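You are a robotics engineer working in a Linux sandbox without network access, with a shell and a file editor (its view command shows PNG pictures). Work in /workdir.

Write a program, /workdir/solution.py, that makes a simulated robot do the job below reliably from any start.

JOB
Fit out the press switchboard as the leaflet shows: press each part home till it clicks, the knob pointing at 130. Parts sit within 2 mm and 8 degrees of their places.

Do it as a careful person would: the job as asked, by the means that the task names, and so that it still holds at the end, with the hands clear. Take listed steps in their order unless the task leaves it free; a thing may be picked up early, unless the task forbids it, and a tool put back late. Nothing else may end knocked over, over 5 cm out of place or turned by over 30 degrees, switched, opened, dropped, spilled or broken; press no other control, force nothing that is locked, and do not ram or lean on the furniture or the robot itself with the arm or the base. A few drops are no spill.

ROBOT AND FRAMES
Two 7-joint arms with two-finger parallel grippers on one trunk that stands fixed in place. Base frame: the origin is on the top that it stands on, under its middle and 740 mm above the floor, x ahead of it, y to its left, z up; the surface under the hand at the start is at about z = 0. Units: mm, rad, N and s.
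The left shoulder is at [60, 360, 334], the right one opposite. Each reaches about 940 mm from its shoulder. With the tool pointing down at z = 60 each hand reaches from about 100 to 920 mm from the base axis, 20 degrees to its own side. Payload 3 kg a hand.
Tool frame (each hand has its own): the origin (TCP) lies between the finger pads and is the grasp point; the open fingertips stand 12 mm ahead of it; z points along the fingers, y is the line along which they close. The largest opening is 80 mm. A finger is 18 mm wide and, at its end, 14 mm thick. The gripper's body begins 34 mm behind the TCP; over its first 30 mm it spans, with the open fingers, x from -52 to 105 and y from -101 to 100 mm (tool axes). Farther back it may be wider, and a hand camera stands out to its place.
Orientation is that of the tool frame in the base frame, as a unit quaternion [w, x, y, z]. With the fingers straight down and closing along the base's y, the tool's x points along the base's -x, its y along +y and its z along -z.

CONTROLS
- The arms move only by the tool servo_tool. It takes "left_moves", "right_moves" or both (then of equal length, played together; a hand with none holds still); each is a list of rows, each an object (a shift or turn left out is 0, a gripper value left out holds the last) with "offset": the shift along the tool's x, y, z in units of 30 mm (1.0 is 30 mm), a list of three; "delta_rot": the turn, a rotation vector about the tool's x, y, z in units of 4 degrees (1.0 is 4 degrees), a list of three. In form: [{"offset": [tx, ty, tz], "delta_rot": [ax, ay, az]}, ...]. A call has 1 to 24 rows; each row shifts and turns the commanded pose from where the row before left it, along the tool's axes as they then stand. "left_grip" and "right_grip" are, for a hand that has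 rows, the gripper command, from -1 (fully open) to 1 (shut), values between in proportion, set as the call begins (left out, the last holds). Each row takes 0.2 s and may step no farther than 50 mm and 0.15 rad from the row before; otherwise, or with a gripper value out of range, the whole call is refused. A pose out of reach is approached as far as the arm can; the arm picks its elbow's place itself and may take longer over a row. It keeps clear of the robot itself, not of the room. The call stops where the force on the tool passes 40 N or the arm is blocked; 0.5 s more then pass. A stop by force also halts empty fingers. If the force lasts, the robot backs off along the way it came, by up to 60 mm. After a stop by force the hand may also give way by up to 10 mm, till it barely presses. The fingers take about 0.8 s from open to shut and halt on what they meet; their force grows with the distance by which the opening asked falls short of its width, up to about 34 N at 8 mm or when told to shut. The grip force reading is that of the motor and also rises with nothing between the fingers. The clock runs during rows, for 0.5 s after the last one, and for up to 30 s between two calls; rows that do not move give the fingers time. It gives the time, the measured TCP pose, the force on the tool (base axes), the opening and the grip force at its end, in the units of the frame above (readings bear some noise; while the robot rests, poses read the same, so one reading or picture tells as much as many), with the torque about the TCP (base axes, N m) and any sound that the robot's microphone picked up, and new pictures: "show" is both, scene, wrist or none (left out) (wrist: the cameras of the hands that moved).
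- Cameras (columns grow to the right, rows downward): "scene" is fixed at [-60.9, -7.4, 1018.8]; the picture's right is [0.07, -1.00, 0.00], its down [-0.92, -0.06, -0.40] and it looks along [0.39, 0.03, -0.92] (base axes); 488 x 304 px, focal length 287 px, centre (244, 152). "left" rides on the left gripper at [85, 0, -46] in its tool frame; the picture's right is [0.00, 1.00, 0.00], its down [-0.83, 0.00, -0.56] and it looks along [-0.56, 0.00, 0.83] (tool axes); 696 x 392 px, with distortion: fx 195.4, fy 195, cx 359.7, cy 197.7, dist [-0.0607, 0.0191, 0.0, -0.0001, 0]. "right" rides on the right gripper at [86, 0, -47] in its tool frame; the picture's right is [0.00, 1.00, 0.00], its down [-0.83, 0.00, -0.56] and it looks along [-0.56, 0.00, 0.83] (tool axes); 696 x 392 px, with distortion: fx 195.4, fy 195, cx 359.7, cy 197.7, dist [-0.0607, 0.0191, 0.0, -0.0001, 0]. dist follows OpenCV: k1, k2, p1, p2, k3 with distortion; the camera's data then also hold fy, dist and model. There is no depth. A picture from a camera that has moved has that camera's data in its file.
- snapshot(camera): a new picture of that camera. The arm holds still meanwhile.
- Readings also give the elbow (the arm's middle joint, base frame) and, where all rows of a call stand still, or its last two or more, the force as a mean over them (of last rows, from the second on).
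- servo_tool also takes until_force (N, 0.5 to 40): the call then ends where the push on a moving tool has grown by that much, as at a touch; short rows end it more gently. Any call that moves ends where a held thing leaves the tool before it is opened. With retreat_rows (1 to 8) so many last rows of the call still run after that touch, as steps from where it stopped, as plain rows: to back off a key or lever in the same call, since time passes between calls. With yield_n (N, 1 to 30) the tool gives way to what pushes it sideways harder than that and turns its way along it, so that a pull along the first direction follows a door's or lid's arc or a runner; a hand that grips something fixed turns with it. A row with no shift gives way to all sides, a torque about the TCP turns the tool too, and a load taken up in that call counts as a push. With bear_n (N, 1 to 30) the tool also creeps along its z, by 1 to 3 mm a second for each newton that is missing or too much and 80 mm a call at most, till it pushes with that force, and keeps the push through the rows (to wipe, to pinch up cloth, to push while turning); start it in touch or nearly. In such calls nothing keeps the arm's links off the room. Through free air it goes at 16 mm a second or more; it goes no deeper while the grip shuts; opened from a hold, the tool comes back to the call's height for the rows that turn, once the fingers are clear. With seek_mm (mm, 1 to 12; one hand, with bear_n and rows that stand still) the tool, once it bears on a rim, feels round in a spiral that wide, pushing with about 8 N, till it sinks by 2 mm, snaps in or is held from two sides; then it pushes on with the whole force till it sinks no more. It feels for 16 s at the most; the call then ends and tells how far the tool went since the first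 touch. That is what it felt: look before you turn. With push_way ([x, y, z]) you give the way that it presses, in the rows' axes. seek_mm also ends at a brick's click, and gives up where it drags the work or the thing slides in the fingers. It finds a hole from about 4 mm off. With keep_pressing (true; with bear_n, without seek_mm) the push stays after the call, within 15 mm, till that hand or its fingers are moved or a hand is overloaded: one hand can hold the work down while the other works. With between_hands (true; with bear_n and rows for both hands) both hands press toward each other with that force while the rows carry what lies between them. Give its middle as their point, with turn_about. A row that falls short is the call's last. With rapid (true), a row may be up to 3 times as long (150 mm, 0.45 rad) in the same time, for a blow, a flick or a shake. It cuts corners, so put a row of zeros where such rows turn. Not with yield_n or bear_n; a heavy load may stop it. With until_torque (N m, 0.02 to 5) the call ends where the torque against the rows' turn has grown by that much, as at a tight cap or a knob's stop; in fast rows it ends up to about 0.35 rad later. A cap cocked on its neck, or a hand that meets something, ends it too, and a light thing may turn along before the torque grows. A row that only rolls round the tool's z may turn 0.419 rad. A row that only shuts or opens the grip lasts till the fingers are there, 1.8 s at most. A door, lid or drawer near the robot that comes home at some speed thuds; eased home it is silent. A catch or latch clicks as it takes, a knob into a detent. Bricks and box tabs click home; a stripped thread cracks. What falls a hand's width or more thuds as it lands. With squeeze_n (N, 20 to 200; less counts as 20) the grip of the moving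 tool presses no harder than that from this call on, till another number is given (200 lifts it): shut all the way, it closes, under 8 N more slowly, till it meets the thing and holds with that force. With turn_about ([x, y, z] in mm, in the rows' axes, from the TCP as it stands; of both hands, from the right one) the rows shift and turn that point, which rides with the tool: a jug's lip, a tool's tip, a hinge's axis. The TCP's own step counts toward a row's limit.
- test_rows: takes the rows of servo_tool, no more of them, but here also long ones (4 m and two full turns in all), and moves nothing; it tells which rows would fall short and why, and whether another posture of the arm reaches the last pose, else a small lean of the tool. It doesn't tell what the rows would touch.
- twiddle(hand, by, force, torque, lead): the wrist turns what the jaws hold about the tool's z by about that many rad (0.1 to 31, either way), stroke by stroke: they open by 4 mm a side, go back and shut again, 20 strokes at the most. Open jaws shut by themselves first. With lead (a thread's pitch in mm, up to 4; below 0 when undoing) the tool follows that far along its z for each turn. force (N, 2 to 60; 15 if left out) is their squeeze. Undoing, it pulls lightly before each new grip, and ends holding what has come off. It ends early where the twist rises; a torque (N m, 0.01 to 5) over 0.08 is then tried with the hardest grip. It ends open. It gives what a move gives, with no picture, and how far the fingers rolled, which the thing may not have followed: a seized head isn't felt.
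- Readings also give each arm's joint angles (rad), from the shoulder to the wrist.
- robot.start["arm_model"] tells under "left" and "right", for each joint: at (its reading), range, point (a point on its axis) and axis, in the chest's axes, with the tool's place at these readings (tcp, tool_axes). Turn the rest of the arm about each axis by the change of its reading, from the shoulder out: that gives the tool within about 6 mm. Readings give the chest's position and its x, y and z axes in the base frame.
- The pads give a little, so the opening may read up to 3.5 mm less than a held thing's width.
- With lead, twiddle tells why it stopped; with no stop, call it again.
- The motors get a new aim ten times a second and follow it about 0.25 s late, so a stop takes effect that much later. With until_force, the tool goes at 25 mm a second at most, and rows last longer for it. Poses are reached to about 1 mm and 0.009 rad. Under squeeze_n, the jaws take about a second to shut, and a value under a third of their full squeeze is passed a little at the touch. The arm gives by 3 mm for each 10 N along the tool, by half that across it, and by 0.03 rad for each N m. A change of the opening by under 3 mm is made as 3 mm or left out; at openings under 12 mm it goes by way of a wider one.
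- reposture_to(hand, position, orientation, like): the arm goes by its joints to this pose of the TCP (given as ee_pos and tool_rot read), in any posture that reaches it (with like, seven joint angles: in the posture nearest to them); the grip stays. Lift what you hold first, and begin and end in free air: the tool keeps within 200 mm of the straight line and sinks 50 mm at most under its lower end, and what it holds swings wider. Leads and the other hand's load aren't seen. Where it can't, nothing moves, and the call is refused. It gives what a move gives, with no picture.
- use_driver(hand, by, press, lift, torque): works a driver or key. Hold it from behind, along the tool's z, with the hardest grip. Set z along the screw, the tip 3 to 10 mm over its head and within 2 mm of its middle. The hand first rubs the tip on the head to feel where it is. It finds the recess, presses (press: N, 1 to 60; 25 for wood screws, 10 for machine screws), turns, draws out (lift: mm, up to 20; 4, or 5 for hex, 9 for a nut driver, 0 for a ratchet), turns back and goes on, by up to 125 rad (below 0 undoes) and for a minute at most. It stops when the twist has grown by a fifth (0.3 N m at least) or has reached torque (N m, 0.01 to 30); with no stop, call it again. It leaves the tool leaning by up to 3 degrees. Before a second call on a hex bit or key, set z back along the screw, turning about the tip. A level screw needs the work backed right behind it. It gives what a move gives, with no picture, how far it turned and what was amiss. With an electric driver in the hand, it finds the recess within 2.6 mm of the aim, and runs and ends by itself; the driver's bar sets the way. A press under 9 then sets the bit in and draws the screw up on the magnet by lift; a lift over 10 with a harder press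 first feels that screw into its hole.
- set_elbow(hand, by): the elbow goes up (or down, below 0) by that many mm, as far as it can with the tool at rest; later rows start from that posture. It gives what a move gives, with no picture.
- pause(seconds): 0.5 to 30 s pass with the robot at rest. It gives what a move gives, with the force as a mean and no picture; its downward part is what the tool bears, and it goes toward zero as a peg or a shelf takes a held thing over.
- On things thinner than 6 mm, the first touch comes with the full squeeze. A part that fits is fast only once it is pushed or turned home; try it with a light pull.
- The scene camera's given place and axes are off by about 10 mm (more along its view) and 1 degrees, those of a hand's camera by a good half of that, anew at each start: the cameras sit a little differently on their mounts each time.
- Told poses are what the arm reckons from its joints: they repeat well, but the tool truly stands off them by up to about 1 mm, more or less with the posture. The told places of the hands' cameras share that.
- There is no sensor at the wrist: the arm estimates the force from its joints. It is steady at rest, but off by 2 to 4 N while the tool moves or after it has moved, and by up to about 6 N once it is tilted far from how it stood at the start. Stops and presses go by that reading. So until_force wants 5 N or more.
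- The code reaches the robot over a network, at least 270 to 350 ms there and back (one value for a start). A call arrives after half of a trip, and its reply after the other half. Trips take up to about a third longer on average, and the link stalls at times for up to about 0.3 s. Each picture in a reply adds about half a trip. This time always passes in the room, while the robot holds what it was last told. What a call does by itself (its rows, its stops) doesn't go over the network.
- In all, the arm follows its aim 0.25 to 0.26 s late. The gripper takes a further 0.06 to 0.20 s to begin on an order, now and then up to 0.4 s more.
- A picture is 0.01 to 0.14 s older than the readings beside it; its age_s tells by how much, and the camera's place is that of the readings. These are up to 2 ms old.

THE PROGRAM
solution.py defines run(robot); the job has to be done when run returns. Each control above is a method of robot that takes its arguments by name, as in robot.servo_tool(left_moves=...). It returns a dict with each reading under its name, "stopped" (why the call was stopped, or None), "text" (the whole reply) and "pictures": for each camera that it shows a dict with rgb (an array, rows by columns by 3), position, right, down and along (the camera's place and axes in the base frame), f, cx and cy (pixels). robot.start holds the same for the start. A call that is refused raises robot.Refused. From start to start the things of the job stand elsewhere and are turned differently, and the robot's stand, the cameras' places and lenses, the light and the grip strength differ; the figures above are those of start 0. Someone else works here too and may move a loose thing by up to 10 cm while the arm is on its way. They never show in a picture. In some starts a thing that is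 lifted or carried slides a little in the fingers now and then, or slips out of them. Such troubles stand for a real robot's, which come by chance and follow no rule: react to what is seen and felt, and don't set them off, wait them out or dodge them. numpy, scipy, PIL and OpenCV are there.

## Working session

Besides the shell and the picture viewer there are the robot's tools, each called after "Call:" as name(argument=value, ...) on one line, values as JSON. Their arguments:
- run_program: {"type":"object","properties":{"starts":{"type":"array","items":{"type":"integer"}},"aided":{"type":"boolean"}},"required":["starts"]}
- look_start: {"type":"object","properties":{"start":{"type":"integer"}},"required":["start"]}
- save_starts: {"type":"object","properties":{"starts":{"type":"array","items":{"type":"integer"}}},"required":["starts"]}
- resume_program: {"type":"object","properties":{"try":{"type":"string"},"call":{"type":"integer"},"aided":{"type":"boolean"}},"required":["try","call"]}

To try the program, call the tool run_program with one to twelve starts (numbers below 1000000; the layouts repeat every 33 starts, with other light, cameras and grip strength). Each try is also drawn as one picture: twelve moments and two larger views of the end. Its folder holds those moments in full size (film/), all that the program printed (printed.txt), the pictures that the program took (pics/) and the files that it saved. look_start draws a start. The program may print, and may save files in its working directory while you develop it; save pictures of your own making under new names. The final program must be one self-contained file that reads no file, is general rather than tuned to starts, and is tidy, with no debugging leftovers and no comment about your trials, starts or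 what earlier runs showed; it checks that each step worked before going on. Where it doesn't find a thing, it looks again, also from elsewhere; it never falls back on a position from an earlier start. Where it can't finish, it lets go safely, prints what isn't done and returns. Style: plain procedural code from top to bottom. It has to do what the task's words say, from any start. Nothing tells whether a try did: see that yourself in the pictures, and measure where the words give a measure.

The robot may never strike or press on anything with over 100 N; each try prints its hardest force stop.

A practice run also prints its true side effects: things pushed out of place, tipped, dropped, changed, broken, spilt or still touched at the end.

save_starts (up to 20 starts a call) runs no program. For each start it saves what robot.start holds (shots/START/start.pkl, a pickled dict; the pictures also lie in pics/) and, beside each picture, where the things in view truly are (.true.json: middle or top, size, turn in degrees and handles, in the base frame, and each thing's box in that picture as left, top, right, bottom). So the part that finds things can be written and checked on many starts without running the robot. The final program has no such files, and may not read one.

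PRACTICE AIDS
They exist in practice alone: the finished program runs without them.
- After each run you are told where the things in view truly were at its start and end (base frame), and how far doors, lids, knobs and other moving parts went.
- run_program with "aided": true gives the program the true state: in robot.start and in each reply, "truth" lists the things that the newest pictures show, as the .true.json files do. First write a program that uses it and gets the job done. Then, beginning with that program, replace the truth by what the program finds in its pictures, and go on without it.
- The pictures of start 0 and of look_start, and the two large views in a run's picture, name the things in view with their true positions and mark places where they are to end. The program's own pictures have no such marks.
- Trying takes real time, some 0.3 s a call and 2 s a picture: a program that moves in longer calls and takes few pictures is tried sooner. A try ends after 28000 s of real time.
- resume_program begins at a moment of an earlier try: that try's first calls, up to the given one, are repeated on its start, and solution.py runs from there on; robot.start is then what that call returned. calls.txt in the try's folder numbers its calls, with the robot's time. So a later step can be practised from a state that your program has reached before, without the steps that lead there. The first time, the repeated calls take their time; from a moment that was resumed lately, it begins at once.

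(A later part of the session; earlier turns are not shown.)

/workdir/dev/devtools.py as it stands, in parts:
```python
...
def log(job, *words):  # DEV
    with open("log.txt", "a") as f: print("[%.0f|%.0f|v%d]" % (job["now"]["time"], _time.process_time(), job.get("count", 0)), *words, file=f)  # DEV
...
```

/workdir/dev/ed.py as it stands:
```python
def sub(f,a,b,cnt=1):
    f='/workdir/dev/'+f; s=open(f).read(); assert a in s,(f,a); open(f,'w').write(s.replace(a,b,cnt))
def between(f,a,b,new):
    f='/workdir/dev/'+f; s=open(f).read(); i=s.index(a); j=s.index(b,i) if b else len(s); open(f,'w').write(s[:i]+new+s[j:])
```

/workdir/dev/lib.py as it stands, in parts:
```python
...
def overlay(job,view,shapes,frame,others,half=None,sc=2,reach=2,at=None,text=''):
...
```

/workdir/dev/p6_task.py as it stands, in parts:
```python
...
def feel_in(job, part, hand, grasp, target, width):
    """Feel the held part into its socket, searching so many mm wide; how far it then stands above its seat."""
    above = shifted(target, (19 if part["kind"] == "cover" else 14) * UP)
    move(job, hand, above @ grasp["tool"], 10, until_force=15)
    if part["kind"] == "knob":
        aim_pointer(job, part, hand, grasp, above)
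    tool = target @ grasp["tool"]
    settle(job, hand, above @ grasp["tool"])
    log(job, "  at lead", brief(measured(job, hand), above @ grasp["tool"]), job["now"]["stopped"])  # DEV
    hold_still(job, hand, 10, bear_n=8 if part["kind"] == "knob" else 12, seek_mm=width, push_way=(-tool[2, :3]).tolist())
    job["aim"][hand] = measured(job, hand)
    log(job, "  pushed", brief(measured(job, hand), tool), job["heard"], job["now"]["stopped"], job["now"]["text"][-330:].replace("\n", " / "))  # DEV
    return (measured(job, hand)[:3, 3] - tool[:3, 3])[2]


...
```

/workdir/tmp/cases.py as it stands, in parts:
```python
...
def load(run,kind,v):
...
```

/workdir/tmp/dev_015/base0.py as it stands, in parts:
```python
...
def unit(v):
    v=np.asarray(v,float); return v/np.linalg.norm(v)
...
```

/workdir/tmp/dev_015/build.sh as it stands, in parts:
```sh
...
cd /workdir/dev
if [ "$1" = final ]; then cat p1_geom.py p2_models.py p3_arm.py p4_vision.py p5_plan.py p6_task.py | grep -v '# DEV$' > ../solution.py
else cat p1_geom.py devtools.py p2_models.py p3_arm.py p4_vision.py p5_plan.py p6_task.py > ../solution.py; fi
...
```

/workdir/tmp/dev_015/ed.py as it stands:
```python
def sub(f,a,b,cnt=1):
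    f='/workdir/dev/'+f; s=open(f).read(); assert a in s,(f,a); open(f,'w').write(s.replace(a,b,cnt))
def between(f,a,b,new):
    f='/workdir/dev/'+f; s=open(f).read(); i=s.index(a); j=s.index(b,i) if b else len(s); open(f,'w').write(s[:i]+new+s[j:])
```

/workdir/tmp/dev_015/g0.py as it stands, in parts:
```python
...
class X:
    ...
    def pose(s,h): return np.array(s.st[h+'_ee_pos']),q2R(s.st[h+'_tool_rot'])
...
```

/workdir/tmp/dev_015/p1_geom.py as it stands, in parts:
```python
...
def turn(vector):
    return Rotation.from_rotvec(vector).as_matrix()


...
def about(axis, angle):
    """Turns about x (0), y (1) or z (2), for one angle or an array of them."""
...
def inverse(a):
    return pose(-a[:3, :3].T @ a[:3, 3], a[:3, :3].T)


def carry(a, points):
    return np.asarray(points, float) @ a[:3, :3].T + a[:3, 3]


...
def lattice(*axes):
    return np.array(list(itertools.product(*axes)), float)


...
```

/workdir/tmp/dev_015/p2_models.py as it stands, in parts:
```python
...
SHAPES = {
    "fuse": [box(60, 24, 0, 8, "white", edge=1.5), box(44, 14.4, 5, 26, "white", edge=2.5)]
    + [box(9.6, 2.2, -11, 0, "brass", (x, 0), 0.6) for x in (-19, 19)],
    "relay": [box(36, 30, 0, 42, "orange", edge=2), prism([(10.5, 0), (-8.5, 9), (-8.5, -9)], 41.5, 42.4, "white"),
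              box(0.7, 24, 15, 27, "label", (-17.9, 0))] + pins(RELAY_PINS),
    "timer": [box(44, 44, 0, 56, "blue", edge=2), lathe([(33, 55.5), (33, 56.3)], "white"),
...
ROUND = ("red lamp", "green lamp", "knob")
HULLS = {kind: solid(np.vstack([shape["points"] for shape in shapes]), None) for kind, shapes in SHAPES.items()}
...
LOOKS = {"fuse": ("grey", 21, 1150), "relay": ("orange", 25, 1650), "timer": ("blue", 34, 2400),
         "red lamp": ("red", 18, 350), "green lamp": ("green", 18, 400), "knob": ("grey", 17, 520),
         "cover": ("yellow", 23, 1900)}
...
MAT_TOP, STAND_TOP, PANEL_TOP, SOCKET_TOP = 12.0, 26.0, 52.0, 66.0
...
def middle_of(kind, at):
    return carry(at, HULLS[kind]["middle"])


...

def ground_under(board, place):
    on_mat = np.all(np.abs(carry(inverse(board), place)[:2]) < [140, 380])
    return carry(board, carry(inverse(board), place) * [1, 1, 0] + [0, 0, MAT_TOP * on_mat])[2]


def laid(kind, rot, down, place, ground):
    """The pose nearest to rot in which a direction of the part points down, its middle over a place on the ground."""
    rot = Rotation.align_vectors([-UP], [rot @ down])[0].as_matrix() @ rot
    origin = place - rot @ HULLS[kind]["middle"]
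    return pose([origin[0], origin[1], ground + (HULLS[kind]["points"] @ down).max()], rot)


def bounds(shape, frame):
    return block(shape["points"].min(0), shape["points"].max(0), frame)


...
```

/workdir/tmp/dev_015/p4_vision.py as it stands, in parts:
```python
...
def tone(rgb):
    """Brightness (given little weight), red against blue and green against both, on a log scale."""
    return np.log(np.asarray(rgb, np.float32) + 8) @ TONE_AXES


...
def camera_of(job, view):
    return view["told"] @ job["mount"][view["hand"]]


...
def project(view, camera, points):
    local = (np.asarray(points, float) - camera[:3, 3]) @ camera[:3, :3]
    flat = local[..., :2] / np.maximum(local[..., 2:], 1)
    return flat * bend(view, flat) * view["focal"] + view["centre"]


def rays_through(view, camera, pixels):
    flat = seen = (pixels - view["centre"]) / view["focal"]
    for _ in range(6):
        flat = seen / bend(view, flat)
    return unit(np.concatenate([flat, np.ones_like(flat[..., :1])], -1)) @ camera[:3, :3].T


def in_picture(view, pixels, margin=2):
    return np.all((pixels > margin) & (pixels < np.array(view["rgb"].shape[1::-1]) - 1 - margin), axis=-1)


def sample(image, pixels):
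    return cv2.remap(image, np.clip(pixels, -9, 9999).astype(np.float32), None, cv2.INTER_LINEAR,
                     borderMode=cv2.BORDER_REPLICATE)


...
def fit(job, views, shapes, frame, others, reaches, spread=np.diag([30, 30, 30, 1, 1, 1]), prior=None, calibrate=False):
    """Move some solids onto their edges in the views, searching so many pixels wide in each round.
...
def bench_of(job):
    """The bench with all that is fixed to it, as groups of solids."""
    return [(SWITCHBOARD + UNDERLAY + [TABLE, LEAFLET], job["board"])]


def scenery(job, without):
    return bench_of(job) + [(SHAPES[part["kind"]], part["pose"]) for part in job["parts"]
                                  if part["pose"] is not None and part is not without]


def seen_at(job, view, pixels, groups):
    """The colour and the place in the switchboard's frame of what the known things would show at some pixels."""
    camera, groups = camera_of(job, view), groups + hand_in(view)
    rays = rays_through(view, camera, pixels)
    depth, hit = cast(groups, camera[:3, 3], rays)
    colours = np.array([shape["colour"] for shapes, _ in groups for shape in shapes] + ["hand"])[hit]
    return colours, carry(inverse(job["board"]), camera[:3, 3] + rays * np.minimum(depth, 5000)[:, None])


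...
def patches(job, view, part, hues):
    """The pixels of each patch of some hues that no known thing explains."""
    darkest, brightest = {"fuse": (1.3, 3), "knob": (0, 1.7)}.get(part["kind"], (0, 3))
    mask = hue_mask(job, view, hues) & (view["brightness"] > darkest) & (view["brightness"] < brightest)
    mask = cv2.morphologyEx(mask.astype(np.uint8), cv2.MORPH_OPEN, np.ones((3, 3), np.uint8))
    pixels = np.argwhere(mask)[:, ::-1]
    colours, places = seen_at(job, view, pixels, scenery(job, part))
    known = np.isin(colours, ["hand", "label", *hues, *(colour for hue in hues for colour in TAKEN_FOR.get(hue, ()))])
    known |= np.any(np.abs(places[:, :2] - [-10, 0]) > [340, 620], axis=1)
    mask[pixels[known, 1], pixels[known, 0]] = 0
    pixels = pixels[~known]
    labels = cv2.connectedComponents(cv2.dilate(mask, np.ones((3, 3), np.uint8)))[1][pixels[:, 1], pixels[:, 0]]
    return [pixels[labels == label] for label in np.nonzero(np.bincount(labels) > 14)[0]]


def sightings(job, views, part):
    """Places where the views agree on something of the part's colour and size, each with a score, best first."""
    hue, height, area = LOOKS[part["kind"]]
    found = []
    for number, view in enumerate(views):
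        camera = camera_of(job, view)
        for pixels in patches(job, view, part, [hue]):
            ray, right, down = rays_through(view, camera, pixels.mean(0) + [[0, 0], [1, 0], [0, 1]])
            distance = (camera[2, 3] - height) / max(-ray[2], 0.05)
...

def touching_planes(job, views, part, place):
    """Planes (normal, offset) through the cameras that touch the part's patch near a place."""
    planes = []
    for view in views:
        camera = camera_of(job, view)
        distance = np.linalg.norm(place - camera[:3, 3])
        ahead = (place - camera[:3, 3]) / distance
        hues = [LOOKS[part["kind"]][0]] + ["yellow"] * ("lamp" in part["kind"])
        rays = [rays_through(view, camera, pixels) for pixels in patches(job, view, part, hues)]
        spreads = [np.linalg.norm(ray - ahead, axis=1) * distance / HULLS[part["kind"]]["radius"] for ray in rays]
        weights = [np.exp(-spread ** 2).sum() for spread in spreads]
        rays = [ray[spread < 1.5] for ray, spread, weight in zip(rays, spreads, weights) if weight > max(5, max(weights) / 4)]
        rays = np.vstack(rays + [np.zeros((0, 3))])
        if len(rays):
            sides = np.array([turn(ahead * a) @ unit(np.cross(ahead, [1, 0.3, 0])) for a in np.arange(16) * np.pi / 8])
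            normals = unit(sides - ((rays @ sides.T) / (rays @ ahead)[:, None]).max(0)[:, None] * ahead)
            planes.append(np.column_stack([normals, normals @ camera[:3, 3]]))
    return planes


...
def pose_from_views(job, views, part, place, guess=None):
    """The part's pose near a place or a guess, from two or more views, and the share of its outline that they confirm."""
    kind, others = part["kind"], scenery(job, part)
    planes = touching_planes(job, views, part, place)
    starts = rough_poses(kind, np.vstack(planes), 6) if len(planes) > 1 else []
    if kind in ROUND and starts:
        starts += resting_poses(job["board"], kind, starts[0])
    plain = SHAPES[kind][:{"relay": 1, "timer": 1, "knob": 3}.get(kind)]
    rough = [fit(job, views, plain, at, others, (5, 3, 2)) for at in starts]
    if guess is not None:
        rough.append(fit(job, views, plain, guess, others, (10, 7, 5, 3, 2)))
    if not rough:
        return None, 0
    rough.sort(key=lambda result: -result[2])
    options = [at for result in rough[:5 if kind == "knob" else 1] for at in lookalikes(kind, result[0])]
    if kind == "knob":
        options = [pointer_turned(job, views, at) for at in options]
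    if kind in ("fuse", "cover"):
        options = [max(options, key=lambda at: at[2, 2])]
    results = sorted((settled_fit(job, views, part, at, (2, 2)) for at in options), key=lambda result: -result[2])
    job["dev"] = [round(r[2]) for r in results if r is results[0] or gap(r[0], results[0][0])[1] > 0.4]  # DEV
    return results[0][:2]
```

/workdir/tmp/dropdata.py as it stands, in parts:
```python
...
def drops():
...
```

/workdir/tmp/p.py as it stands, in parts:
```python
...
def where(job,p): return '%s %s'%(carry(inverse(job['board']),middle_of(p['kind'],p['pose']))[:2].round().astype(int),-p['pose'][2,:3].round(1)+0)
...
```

View /workdir/tmp/a.png

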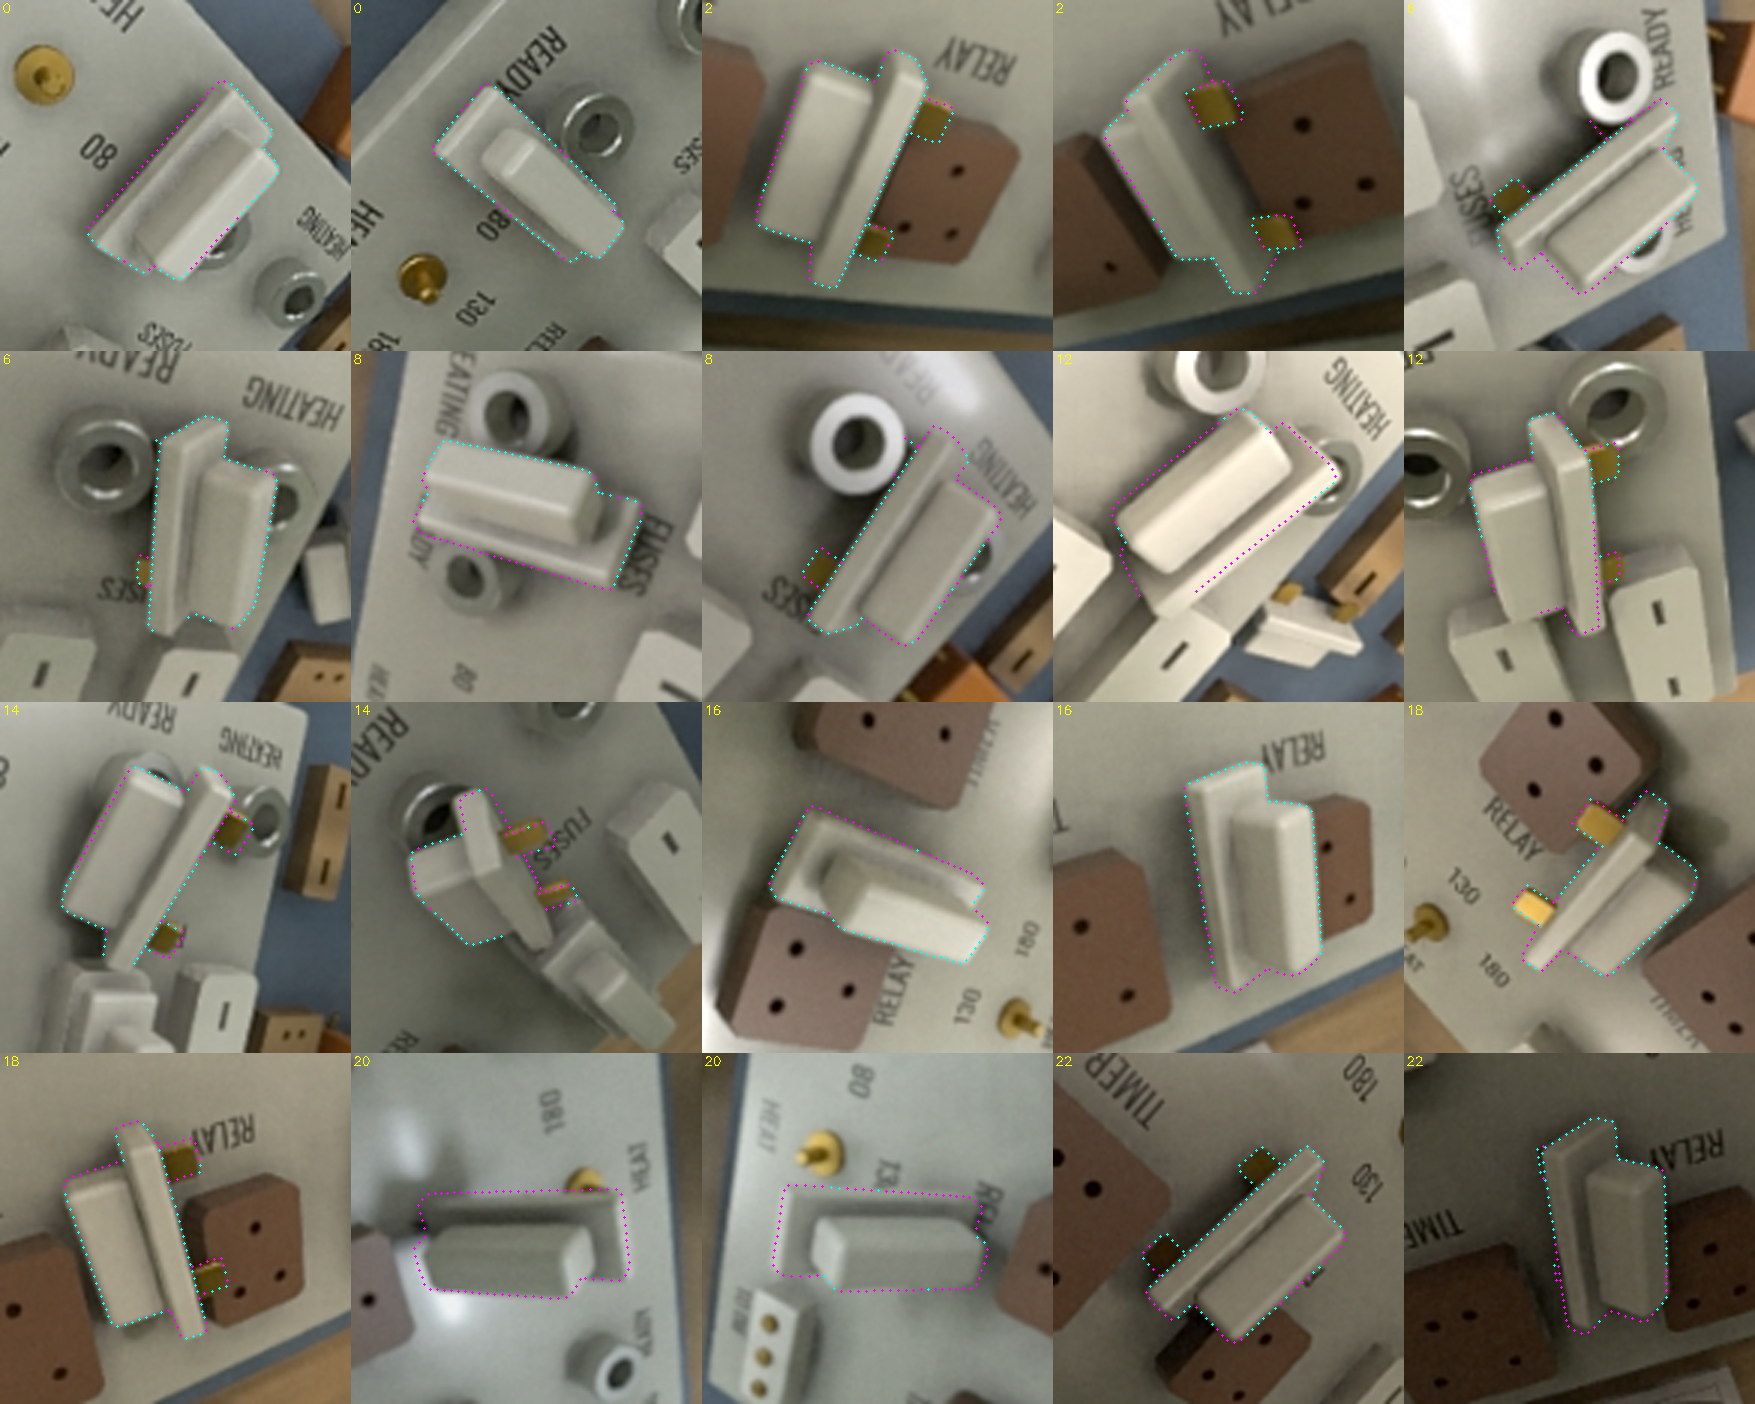

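```bash
cd /workdir/dev; cat > /tmp/e1.py <<'E'
from ed import *
between('p2_models.py','def ground_under','def laid','''def on_panel(board, place):
    return np.all(np.abs(carry(inverse(board), place)[:2]) < [95, 140])


def ground_under(board, place):
    local = carry(inverse(board), place)
    height = PANEL_TOP if on_panel(board, place) else MAT_TOP * np.all(np.abs(local[:2]) < [140, 380])
    return carry(board, [local[0], local[1], height])[2]


''')
between('p4_vision.py','def scenery','def seen_at','''def scenery(job, without):
    known = [part for part in job["parts"] if part["pose"] is not None and part is not without]
    return bench_of(job) + [(SHAPES[part["kind"]], part["pose"]) for part in known]


''')
sub('p4_vision.py','''    known |= np.any(np.abs(places[:, :2] - [-10, 0]) > [340, 620], axis=1)
''','''    if part["kind"] == "knob":
        light = np.isin(colours, ("panel", "white", "brown")) & (places[:, 2] > PANEL_TOP - 1)
        known &= ~light | (view["brightness"][pixels[:, 1], pixels[:, 0]] > 1.5)
    known |= np.any(np.abs(places[:, :2] - [-10, 0]) > [340, 620], axis=1)
''')
between('p4_vision.py','def sightings','def touching_planes','''def best_apart(places):
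    """Of some (score, place), those with no better one close by, best first."""
    found = []
    for score, place in sorted(places, key=lambda entry: -entry[0]):
        found += [(score, place)] * all(np.linalg.norm(place - better) > 32 for _, better in found)
    return found


def sightings(job, views, part):
    """Places where the views agree on something of the part's colour and size, each with a score, best first."""
    hue, height, area = LOOKS[part["kind"]]
    found = []
    for number, view in enumerate(views):
        camera = camera_of(job, view)
        for pixels, raised in itertools.product(patches(job, view, part, [hue]), (False, True)):
            ray, right, down = rays_through(view, camera, pixels.mean(0) + [[0, 0], [1, 0], [0, 1]])
            distance = (camera[2, 3] - height - 50 * raised) / max(-ray[2], 0.05)
            misfit = np.log(len(pixels) * np.linalg.norm(np.cross(right - ray, down - ray)) * distance ** 2 / area) / 0.6
            filled = len(pixels) / (np.pi * cv2.minEnclosingCircle(pixels.astype(np.float32))[1] ** 2)
            quality = np.exp(-misfit ** 2 / 2) * min(1, filled / (0.6 if part["kind"] in ROUND else 0.3)) ** 2
            if hue == "grey":
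                brightness = np.median(view["brightness"][pixels[:, 1], pixels[:, 0]])
                quality *= (brightness > 1.54) == (part["kind"] == "fuse")
            if quality > 0.1 and on_panel(job["board"], camera[:3, 3] + ray * distance) == raised:
                found.append([*(camera[:3, 3] + ray * distance), quality, number])
    found, places = np.array(found).reshape(-1, 5), []
    for place in found[:, :3]:
        votes = np.zeros((len(views), 2))
        grounds = ("mat", "wood") + ("panel", "white", "brown") * int(on_panel(job["board"], place))
        for number, view in enumerate(views):
            camera, own = camera_of(job, view), found[found[:, 4] == number]
            pixel = project(view, camera, place[None])
            weight = min(1, 300 / np.linalg.norm(place - camera[:3, 3])) ** 2 * (unit(camera[:3, 3] - place)[2])
            vote = (own[:, 3] * np.exp(-(np.linalg.norm(own[:, :3] - place, axis=1) / (12 + height)) ** 2)).max(initial=0)
            hidden = seen_at(job, view, pixel, bench_of(job))[0][0] not in grounds
            votes[number] = vote, weight * (vote > 0.1 or (in_picture(view, pixel, 12)[0] and not hidden))
        places.append((votes[:, 0] @ votes[:, 1] / (votes[:, 1].sum() + 0.3), place))
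    return best_apart(places)


def strange_lines(job, view, part):
    """For each of twelve directions, how clearly each pixel lies on a sharp, straight edge that no known thing explains."""
    rows, columns = view["rgb"].shape[:2]
    colours, places = seen_at(job, view, lattice(np.arange(0.5, rows, 2), np.arange(0.5, columns, 2))[:, ::-1], scenery(job, part))
    level = np.where(np.isin(colours, ("panel", "white", "brown", "mat", "wood")), places[:, 2], np.arange(len(places)))
    level = cv2.resize(level.reshape(-1, (columns + 1) // 2), (columns, rows), interpolation=cv2.INTER_NEAREST)
    plain = cv2.morphologyEx(level, cv2.MORPH_GRADIENT, np.ones((5, 5))) < 0.3
    unlettered = cv2.morphologyEx(tone(cv2.GaussianBlur(view["rgb"], (0, 0), 0.7))[..., 0], cv2.MORPH_CLOSE, np.ones((3, 3)))
    slopes, lines = np.dstack(np.gradient(unlettered)), []
    soft = cv2.GaussianBlur(slopes, (0, 0), 2.5)
    for along, across in about(2, np.arange(12) * np.pi / 12).transpose(0, 2, 1)[:, :2, 1::-1].astype(np.float32):
        streak = np.exp(-((lattice(*[np.arange(-7, 8)] * 2) @ np.transpose([along / 6, across / 0.8])) ** 2).sum(1))
        step, shade, noise = (np.abs(cv2.filter2D(image, -1, streak.reshape(15, 15) / streak.sum()))
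                              for image in (slopes @ across * plain, soft @ across, np.abs(slopes @ along)))
        lines.append(1 - 1 / (1 + (200 * np.maximum(step - shade - noise, 0)) ** 2))
    return np.array(lines)


def line_sightings(job, views, part):
    """Places on the panel where near views agree on many strange lines, for a part that has the panel's colour."""
    places = carry(job["board"], lattice(np.arange(-92, 93, 4), np.arange(-136, 137, 4), [PANEL_TOP + 20]))
    total, count = np.zeros((2, len(places)))
    for view in views:
        camera = camera_of(job, view)
        pixels = project(view, camera, places)
        near = in_picture(view, pixels, 10) & (np.linalg.norm(places - camera[:3, 3], axis=1) < 300)
        if near.any():
            density = cv2.GaussianBlur(strange_lines(job, view, part).max(0), (0, 0), 10)
            total, count = total + near * np.log(sample(density, pixels[None])[0] + 0.01), count + near
    scores = np.exp((total - 1) / (count + 0.3))
    return best_apart([(3 * (score - 0.08), place) for score, place in zip(scores, places) if score > 0.1])


def box_edges(shape):
    """For each edge of a box, its two ends and the normals of the faces that meet there."""
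    frame, half = bounds(shape, None)
    sides = [np.roll(np.diag([1, a, b]), axis, 1) for axis in range(3) for a, b in lattice((-1, 1), (-1, 1))]
    return [[*(frame[:3, 3] + (half - 0.5) * (end * along + one + two) for end in (-1, 1)), one, two]
            for along, one, two in sides]


def line_merits(job, views, lines, blur, edges, frames):
    """For each of some poses, how well the edges that face the cameras lie on the views' lines."""
    found, whole = np.zeros((2, len(frames)))
    for view, layers in zip(views, lines):
        camera, layers = camera_of(job, view), np.array([cv2.GaussianBlur(layer, (0, 0), blur) for layer in layers])
        eyes = np.einsum("ni,nij->nj", camera[:3, 3] - frames[:, :3, 3], frames[:, :3, :3])
        facing = np.maximum(*(eyes @ edges[:, k].T - (edges[:, 0] * edges[:, k]).sum(1) for k in (2, 3))) > 0
        a, b = (project(view, camera, edges[:, k] @ frames[:, :3, :3].transpose(0, 2, 1) + frames[:, None, :3, 3]) for k in (0, 1))
        way = np.round(np.arctan2((b - a)[..., 1], (b - a)[..., 0]) * 12 / np.pi).astype(int) % 12
        length = np.linalg.norm(b - a, axis=2) * facing
        for share in np.arange(0.1, 1, 0.2):
            spots = np.clip(a + share * (b - a) + 0.5, 0, np.subtract(layers.shape[:0:-1], 1)).astype(int)
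            found += (layers[way, spots[..., 1], spots[..., 0]] * length).sum(1)
        whole += length.sum(1)
    return found / whole ** 0.5


def line_poses(job, views, part, place):
    """Poses near a place in which a long part made of boxes lies on strange lines: its long axis is sought first."""
    lines, middle = [strange_lines(job, view, part) for view in views], HULLS[part["kind"]]["middle"]
    edges = np.array([edge for shape in SHAPES[part["kind"]] for edge in box_edges(shape)])
    edges[:, :2] -= middle
    axes = about(2, np.arange(400) * np.pi * (3 - 5 ** 0.5)) @ about(1, np.arcsin(np.linspace(0, 1, 400)))
    rod = np.array([[(-20, 0, 0), (20, 0, 0), (0, 1, 0), (0, -1, 0)]])
    merits, frames = line_merits(job, views, lines, 12, rod, np.array([pose(place, rot) for rot in axes])), []
    for _ in range(2):
        best = axes[merits.argmax()]
        merits[np.abs(axes[:, :, 0] @ best[:, 0]) > 0.85] = 0
        frames += [pose(place, best @ about(0, roll)) for roll in np.arange(12) * np.pi / 6]
    scatter = np.random.default_rng(0).normal(size=(600, 6)) * [9, 9, 7, 0.2, 0.1, 0.1] * (np.arange(600) > 0)[:, None]
    for blur, count, width, keep in ((3, 600, 1, 24), (2, 200, 0.35, 12), (1.5, 200, 0.2, 8), (1, 200, 0.1, 5), (0.7, 200, 0.05, 4)):
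        tries = np.repeat(np.array(frames)[:, None], count, 1)
        tries[..., :3, 3] += width * scatter[:count, :3]
        tries[..., :3, :3] = tries[..., :3, :3] @ turn(width * scatter[:count, 3:])
        merits = line_merits(job, views, lines, blur, edges, tries.reshape(-1, 4, 4)).reshape(-1, count)
        frames = [tries[k, merits[k].argmax()] for k in np.argsort(-merits.max(1))[:keep]]
    return [frame @ pose(-middle) for frame in frames]


''')
sub('p4_vision.py','''    plain = SHAPES[kind][:{"relay"''','''    if kind == "fuse" and on_panel(job["board"], place, 30):
        starts += line_poses(job, views, part, place)
    plain = SHAPES[kind][:{"relay"''')
sub('p2_models.py','''def on_panel(board, place):
    return np.all(np.abs(carry(inverse(board), place)[:2]) < [95, 140])''','''def on_panel(board, place, margin=0):
    return np.all(np.abs(carry(inverse(board), place)[:2]) - margin < [95, 140])''')
E
python /tmp/e1.py; cd ..; cat > tmp/d5.py <<'E'
import sys; sys.path.insert(0,'/workdir/dev')
from lib import *
D=pickle.load(open('tmp/drops.pkl','rb'))
for d in D:
    for v in d['far']+d['near']: v['rgb']=v['rgb'].astype(np.float32)
    for p in d['job']['parts']: p.setdefault('misses',0)
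if __name__=='__main__':
  ims=[]
  for k,d in enumerate(D):
    if d['kind']!=sys.argv[1]: continue
    job=d['job']; part=d['part']
    S=sightings(job,d['far'],part); L=line_sightings(job,d['far'],part) if d['kind']=='fuse' else []
    f=lambda S:[(round(float(s),2),round(np.linalg.norm((p-d['true'])))) for s,p in S[:3]]
    print(k,'hue',f(S),'lines',f(L))
    C=[p for s,p in S+L if np.linalg.norm(p-d['true'])<30]
    place=C[0] if C else d['true']+[10,5,0]
    at,share=pose_from_views(job,d['near'][:4 if d['kind']=='knob' else 3],part,place)
    if at is not None:
        print('     ',round(share,2),middle_of(d['kind'],at)-d['true'],job['dev'])
        for v in d['near'][:2]: ims.append(overlay(job,v,SHAPES[d['kind']],at,scenery(job,part),half=40,sc=3,text=str(k)))
  while len(ims)%6: ims.append(ims[0]*0)
  cv2.imwrite('tmp/a_%s.png'%sys.argv[1],np.vstack([np.hstack(ims[i:i+6]) for i in range(0,len(ims),6)])[...,::-1])
E
export OMP_NUM_THREADS=1 OPENBLAS_NUM_THREADS=1; python tmp/d5.py fuse > tmp/o1.txt 2>&1 & python tmp/d5.py knob > tmp/o2.txt 2>&1; wait; cat tmp/o1.txt tmp/o2.txt
```

```text
Traceback (most recent call last):
  File "/workdir/tmp/d5.py", line 12, in <module>
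    S=sightings(job,d['far'],part); L=line_sightings(job,d['far'],part) if d['kind']=='fuse' else []
                                      ^^^^^^^^^^^^^^
NameError: name 'line_sightings' is not defined
1 hue [(0.04, 374)] lines []
      0.17 [ 34.91   1.41 -53.54] [-8, -10, -10, -13, -13, -17, -104, -113, -113, -113]
3 hue [] lines []
5 hue [(0.12, 316), (0.03, 181)] lines []
7 hue [(0.17, 363)] lines []
9 hue [] lines []
11 hue [] lines []
13 hue [(0.05, 376)] lines []
15 hue [(0.05, 356)] lines []
17 hue [(0.15, 538)] lines []
19 hue [(0.45, 15)] lines []
      0.33 [-0.31 -0.68  0.21] [37, 0, -7, -9, -12, -31, -36]
21 hue [] lines []
23 hue [(0.76, 8)] lines []
      0.39 [-1.87 -0.6   0.64] [105, 100, -33, -45, -54, -56, -57, -57, -59, -72]Traceback (most recent call last):
  File "/tmp/e1.py", line 1, in <module>
    from ed import *
ModuleNotFoundError: No module named 'ed'
```

```bash
cd /workdir/dev; PYTHONPATH=. python /tmp/e1.py; cd ..; export OMP_NUM_THREADS=1 OPENBLAS_NUM_THREADS=1; python tmp/d5.py fuse > tmp/o1.txt 2>&1 & python tmp/d5.py knob > tmp/o2.txt 2>&1; wait; cat tmp/o1.txt tmp/o2.txt
```

```text
0 hue [] lines [(0.26, 10), (0.17, 27), (0.08, 30)]
      0.55 [-0.71 -0.02 -0.37] [162]
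2 hue [] lines [(0.25, 9), (0.12, 31), (0.06, 125)]
      0.51 [-0.39  0.87  0.19] [184]
4 hue [(0.79, 5)] lines [(0.06, 203)]
      0.56 [-0.02 -0.86  0.31] [213]
6 hue [] lines [(0.44, 12), (0.2, 30)]
      0.5 [-0.27  0.94  1.02] [142]
8 hue [(0.22, 209)] lines [(0.49, 15), (0.21, 25), (0.09, 42)]
      0.54 [ 0.44 -0.24  0.05] [169]
10 hue [(0.78, 4)] lines []
      0.5 [-0.46 -1.    0.19] [137]
12 hue [] lines [(0.46, 6), (0.08, 30)]
      0.6 [-0.   -0.05  0.47] [216]
14 hue [] lines [(0.25, 12), (0.09, 29), (0.08, 152)]
      0.6 [0.11 0.11 0.53] [220]
16 hue [] lines [(0.25, 12), (0.2, 22), (0.07, 40)]
      0.54 [ 0.56 -0.07  0.18] [144]
18 hue [] lines [(0.31, 10), (0.16, 29), (0.07, 37)]
      0.54 [-0.29 -0.46 -0.18] [199]
20 hue [] lines [(0.38, 10)]
      0.31 [-0.34  0.59  1.13] [13]
22 hue [] lines [(0.41, 16), (0.17, 20), (0.09, 47)]
      0.59 [-1.42  0.9   0.23] [199]
1 hue [(0.3, 10), (0.04, 374), (0.04, 74)] lines []
      0.43 [-0.89 -0.18  0.19] [113, 42, 24, -26, -33, -37, -39, -42, -49]
3 hue [(0.62, 2)] lines []
      0.41 [-0.25  0.3   0.39] [103, 50, 27, 23, -1, -3, -14, -20]
5 hue [(0.75, 174), (0.31, 216), (0.18, 6)] lines []
      0.51 [ 0.26 -0.11  0.72] [199, 197, 195, 191, 187, 54, 54, 52, 51, 39]
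7 hue [(0.17, 363), (0.07, 10)] lines []
      0.48 [0.06 0.42 1.58] [156, 79, 74, 73, 67, -11, -16]
9 hue [(0.11, 7), (0.04, 84)] lines []
      0.18 [ 5.65 -2.46  6.03] [-53, -61, -65, -69, -82, -82, -84, -86, -91, -116]
11 hue [(0.24, 82), (0.19, 10)] lines []
      0.42 [ 0.35 -1.52  1.35] [87, -8, -30, -49, -57, -65, -69, -70, -99]
13 hue [(0.29, 12), (0.07, 176), (0.05, 376)] lines []
      0.24 [-1.23  0.18  0.4 ] [-30, -31, -33, -35, -36, -41, -43, -44, -57, -63]
15 hue [(0.32, 1), (0.05, 356)] lines []
      0.26 [ 3.25  1.09 -2.93] [-17, -41, -43, -48, -81, -118, -124, -136, -153]
17 hue [(0.16, 3), (0.15, 538)] lines []
      0.46 [0.76 0.34 0.93] [142, 139, 118, -15, -22, -37, -40, -70, -104]
19 hue [(0.45, 15), (0.04, 106)] lines []
      0.33 [-0.29 -0.7   0.19] [36, -1, -2, -5, -33, -37, -65, -66]
21 hue [(0.39, 69), (0.14, 12), (0.11, 170)] lines []
      0.27 [-0.82  1.47  0.85] [-14, -21, -43, -46, -48, -70, -73, -76, -94, -105]
23 hue [(0.76, 8), (0.04, 265)] lines []
      0.39 [-1.87 -0.6   0.64] [105, 100, -33, -45, -54, -56, -57, -57, -59, -72]
```

```bash
cd /workdir; cat > tmp/d6.py <<'E'
import sys; sys.path.insert(0,'/workdir/tmp')
from d5 import *
ims=[]
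for k in (7,9,13,15,21):
    d=D[k]; job=d['job']; part=d['part']
    for v in d['far'][:2]+d['near']:
        P=patches(job,v,part,['grey']); im=pic(v); m=np.zeros(im.shape[:2],np.uint8)
        for p in P: m[p[:,1],p[:,0]]=1
        c=np.round(project(v,camera_of(job,v),d['true'])); c=(float(c[0]),float(c[1]))
        a=cv2.resize(cv2.getRectSubPix(im,(75,75),c),None,fx=4,fy=4,interpolation=cv2.INTER_CUBIC); mm=cv2.resize(cv2.getRectSubPix(m,(75,75),c),None,fx=4,fy=4,interpolation=0)
        a[cv2.morphologyEx(mm,cv2.MORPH_GRADIENT,np.ones((2,2)))>0]=(255,0,255); cv2.putText(a,str(k),(3,16),0,.55,(255,255,0),1); ims.append(a)
cv2.imwrite('tmp/a.png',np.vstack([np.hstack(ims[i:i+6]) for i in range(0,len(ims),6)])[...,::-1])
E
export OMP_NUM_THREADS=1 OPENBLAS_NUM_THREADS=1; python tmp/d6.py
```

```text
(no output)
```

View /workdir/tmp/a.png

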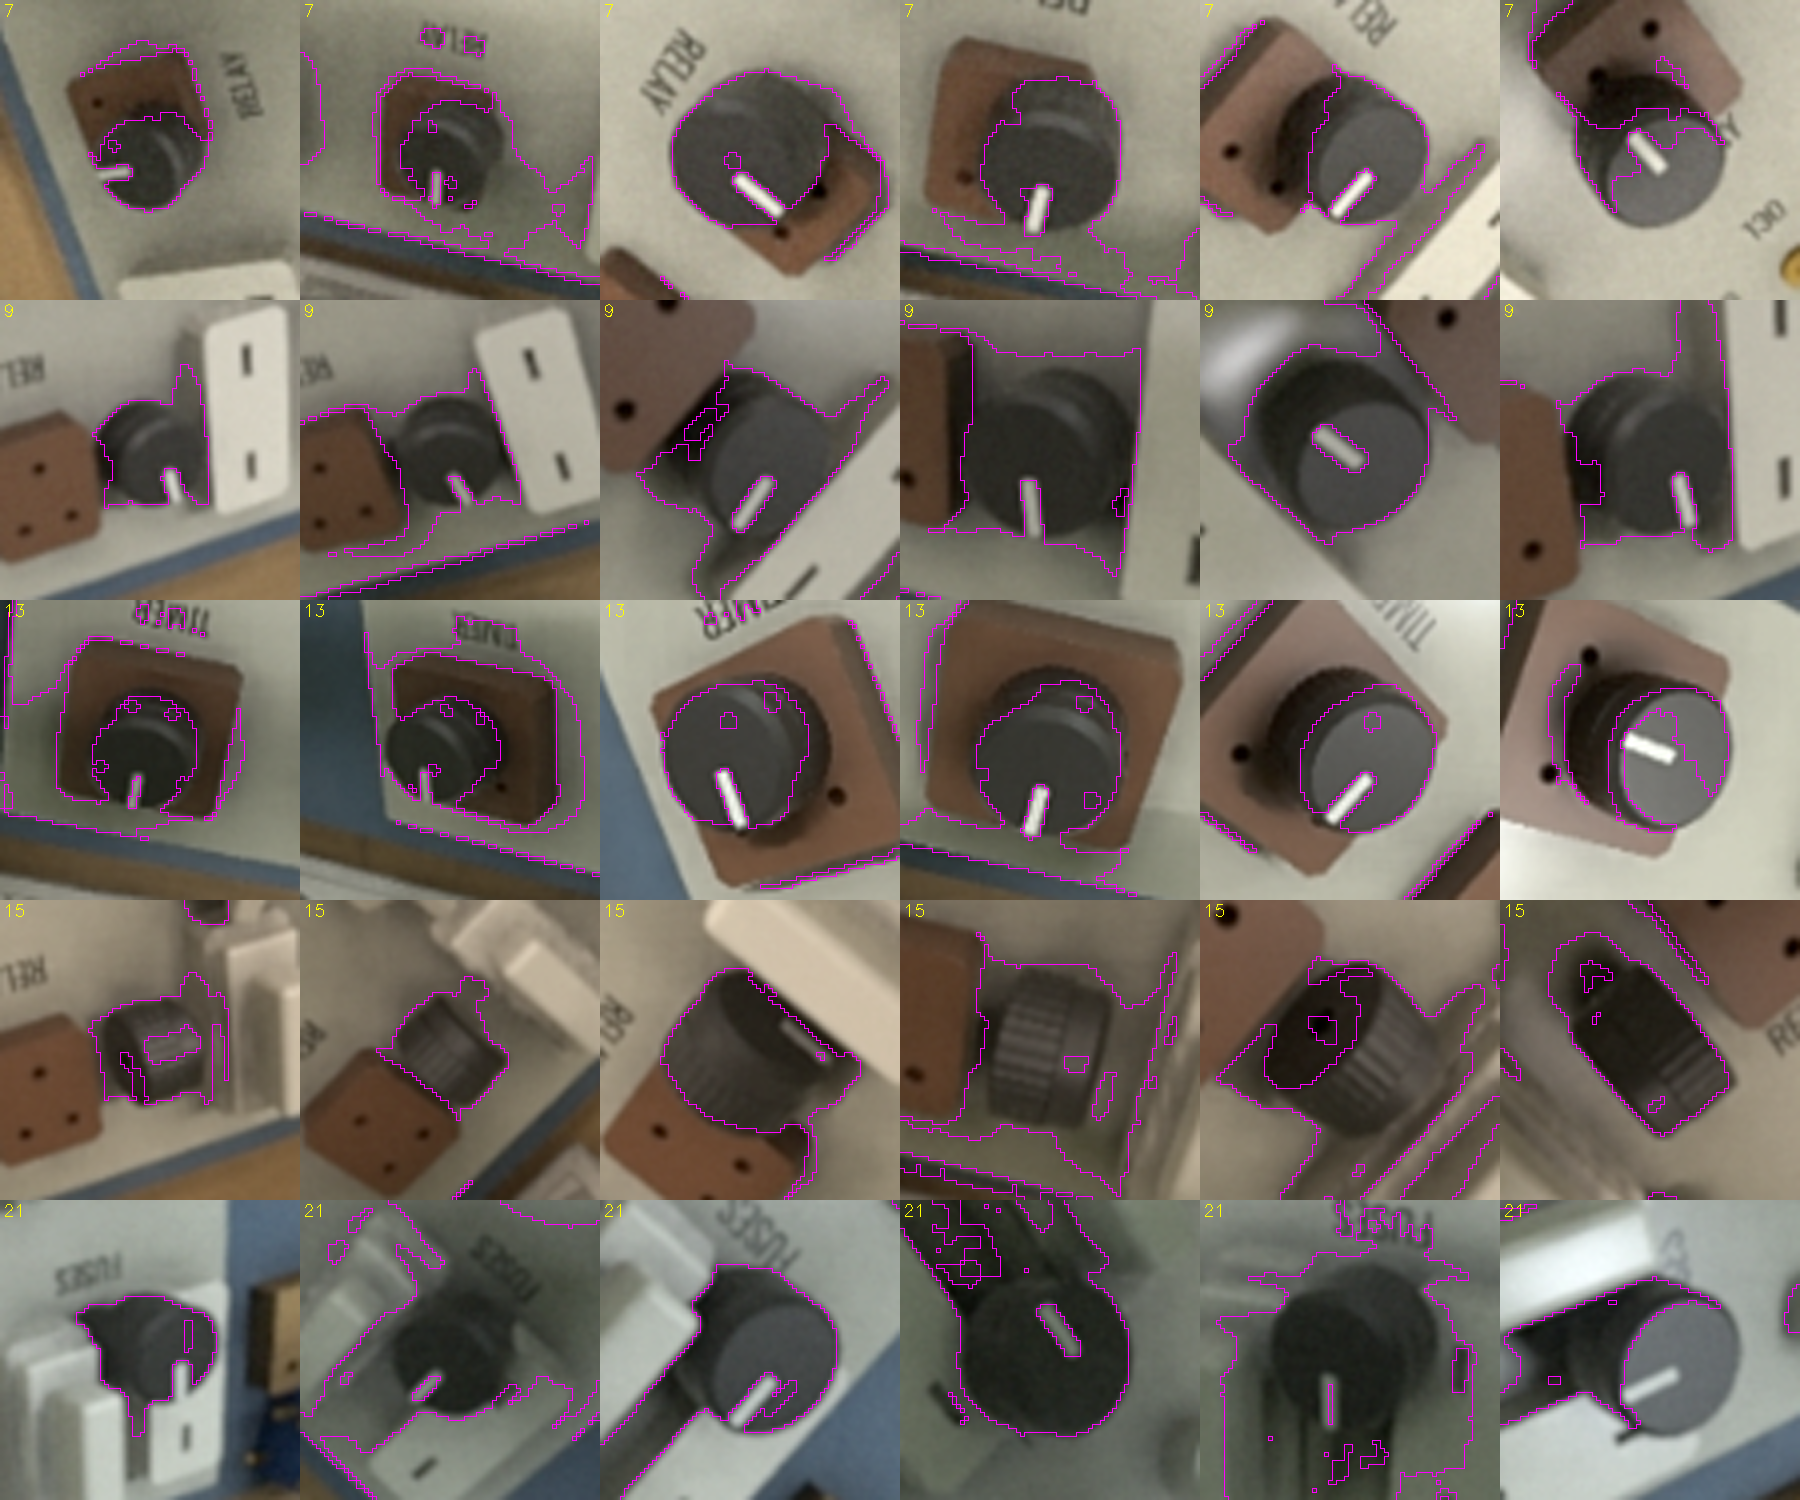

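```bash
cd /workdir/dev; cat > /tmp/e1.py <<'E'
from ed import *
between('p4_vision.py','''    if part["kind"] == "knob":
        light''','''    known |= np.any''','''    if part["kind"] == "knob":
        darker = cv2.morphologyEx(cv2.medianBlur(view["brightness"], 5), cv2.MORPH_BLACKHAT, np.ones((55, 55)))
        light = np.isin(colours, ("panel", "white")) & (places[:, 2] > PANEL_TOP - 1)
        known &= (colours != "brown") & ~(light & (darker[pixels[:, 1], pixels[:, 0]] > 0.22))
''')
sub('p4_vision.py','''    if guess is not None:
        rough.append(fit(job, views, plain, guess, others, (10, 7, 5, 3, 2)))
''','''    guesses = [] if guess is None else [guess]
    if kind == "knob" and on_panel(job["board"], place):
        leans = [about(2, k * np.pi / 3) @ about(1, lean) for lean in (0.3, 0.9, 1.5) for k in range(6)]
        guesses += [pose(place, rot) @ pose(-HULLS[kind]["middle"]) for rot in leans]
    rough += [fit(job, views, plain, at, others, (10, 7, 5, 3, 2)) for at in guesses]
''')
E
PYTHONPATH=. python /tmp/e1.py; cd ..; export OMP_NUM_THREADS=1 OPENBLAS_NUM_THREADS=1; time python tmp/d5.py knob > tmp/o2.txt 2>&1 & python tmp/d6.py; wait; cat tmp/o2.txt
```

```text
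1 hue [(0.09, 10), (0.04, 374), (0.04, 90)] lines []
      0.43 [-0.88 -0.16  0.2 ] [115, 38, 37, 36, 36, 34]
3 hue [(0.5, 2), (0.05, 136)] lines []
      0.4 [-0.23  0.29  0.41] [97, 53, 52, 51, 50, 49]
5 hue [(0.37, 6), (0.15, 158), (0.12, 316)] lines []
      0.51 [ 0.25 -0.11  0.72] [201, 201, 196, 196, 55, 52, 40, 39, 38]
7 hue [(0.33, 11), (0.17, 363), (0.08, 87)] lines []
      0.48 [0.06 0.43 1.58] [156, 77, 75, 74, 74, 73]
9 hue [(0.13, 7), (0.05, 79), (0.04, 61)] lines []
      0.41 [0.79 0.01 1.05] [113, 48, 47, 47, 45, 44]
11 hue [(0.17, 10), (0.08, 42)] lines []
      0.42 [ 0.23 -1.49  1.16] [91, 55, 49, 35, 20, -14, -26]
13 hue [(0.62, 16), (0.17, 89), (0.13, 176)] lines []
      0.35 [-0.01 -0.57  1.58] [50, -15, -18, -31, -42, -44, -47, -51, -53, -60]
15 hue [(0.33, 2), (0.06, 66), (0.06, 104)] lines []
      0.48 [-0.07  1.07  0.96] [119, 62, 60, 60, 58, 53]
17 hue [(0.18, 2), (0.15, 538), (0.15, 199)] lines []
      0.46 [0.77 0.4  0.79] [139, 138, 138, 137, 135, -12, -16, -16, -16, -27]
19 hue [(0.45, 15), (0.13, 274), (0.06, 231)] lines []
      0.33 [-0.31 -0.68  0.21] [37, 0, -7, -9, -12, -31, -36]
21 hue [(0.18, 162), (0.1, 13), (0.05, 53)] lines []
      0.45 [-0.63  1.03  1.31] [138, 52, 45, -36, -36, -41, -41, -53, -95]
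23 hue [(0.76, 8), (0.1, 257), (0.08, 222)] lines []
      0.39 [-1.87 -0.6   0.64] [105, 100, -33, -45, -54, -56, -57, -57, -59, -72]
real	0m22.781s
user	0m21.103s
sys	0m1.620s
```

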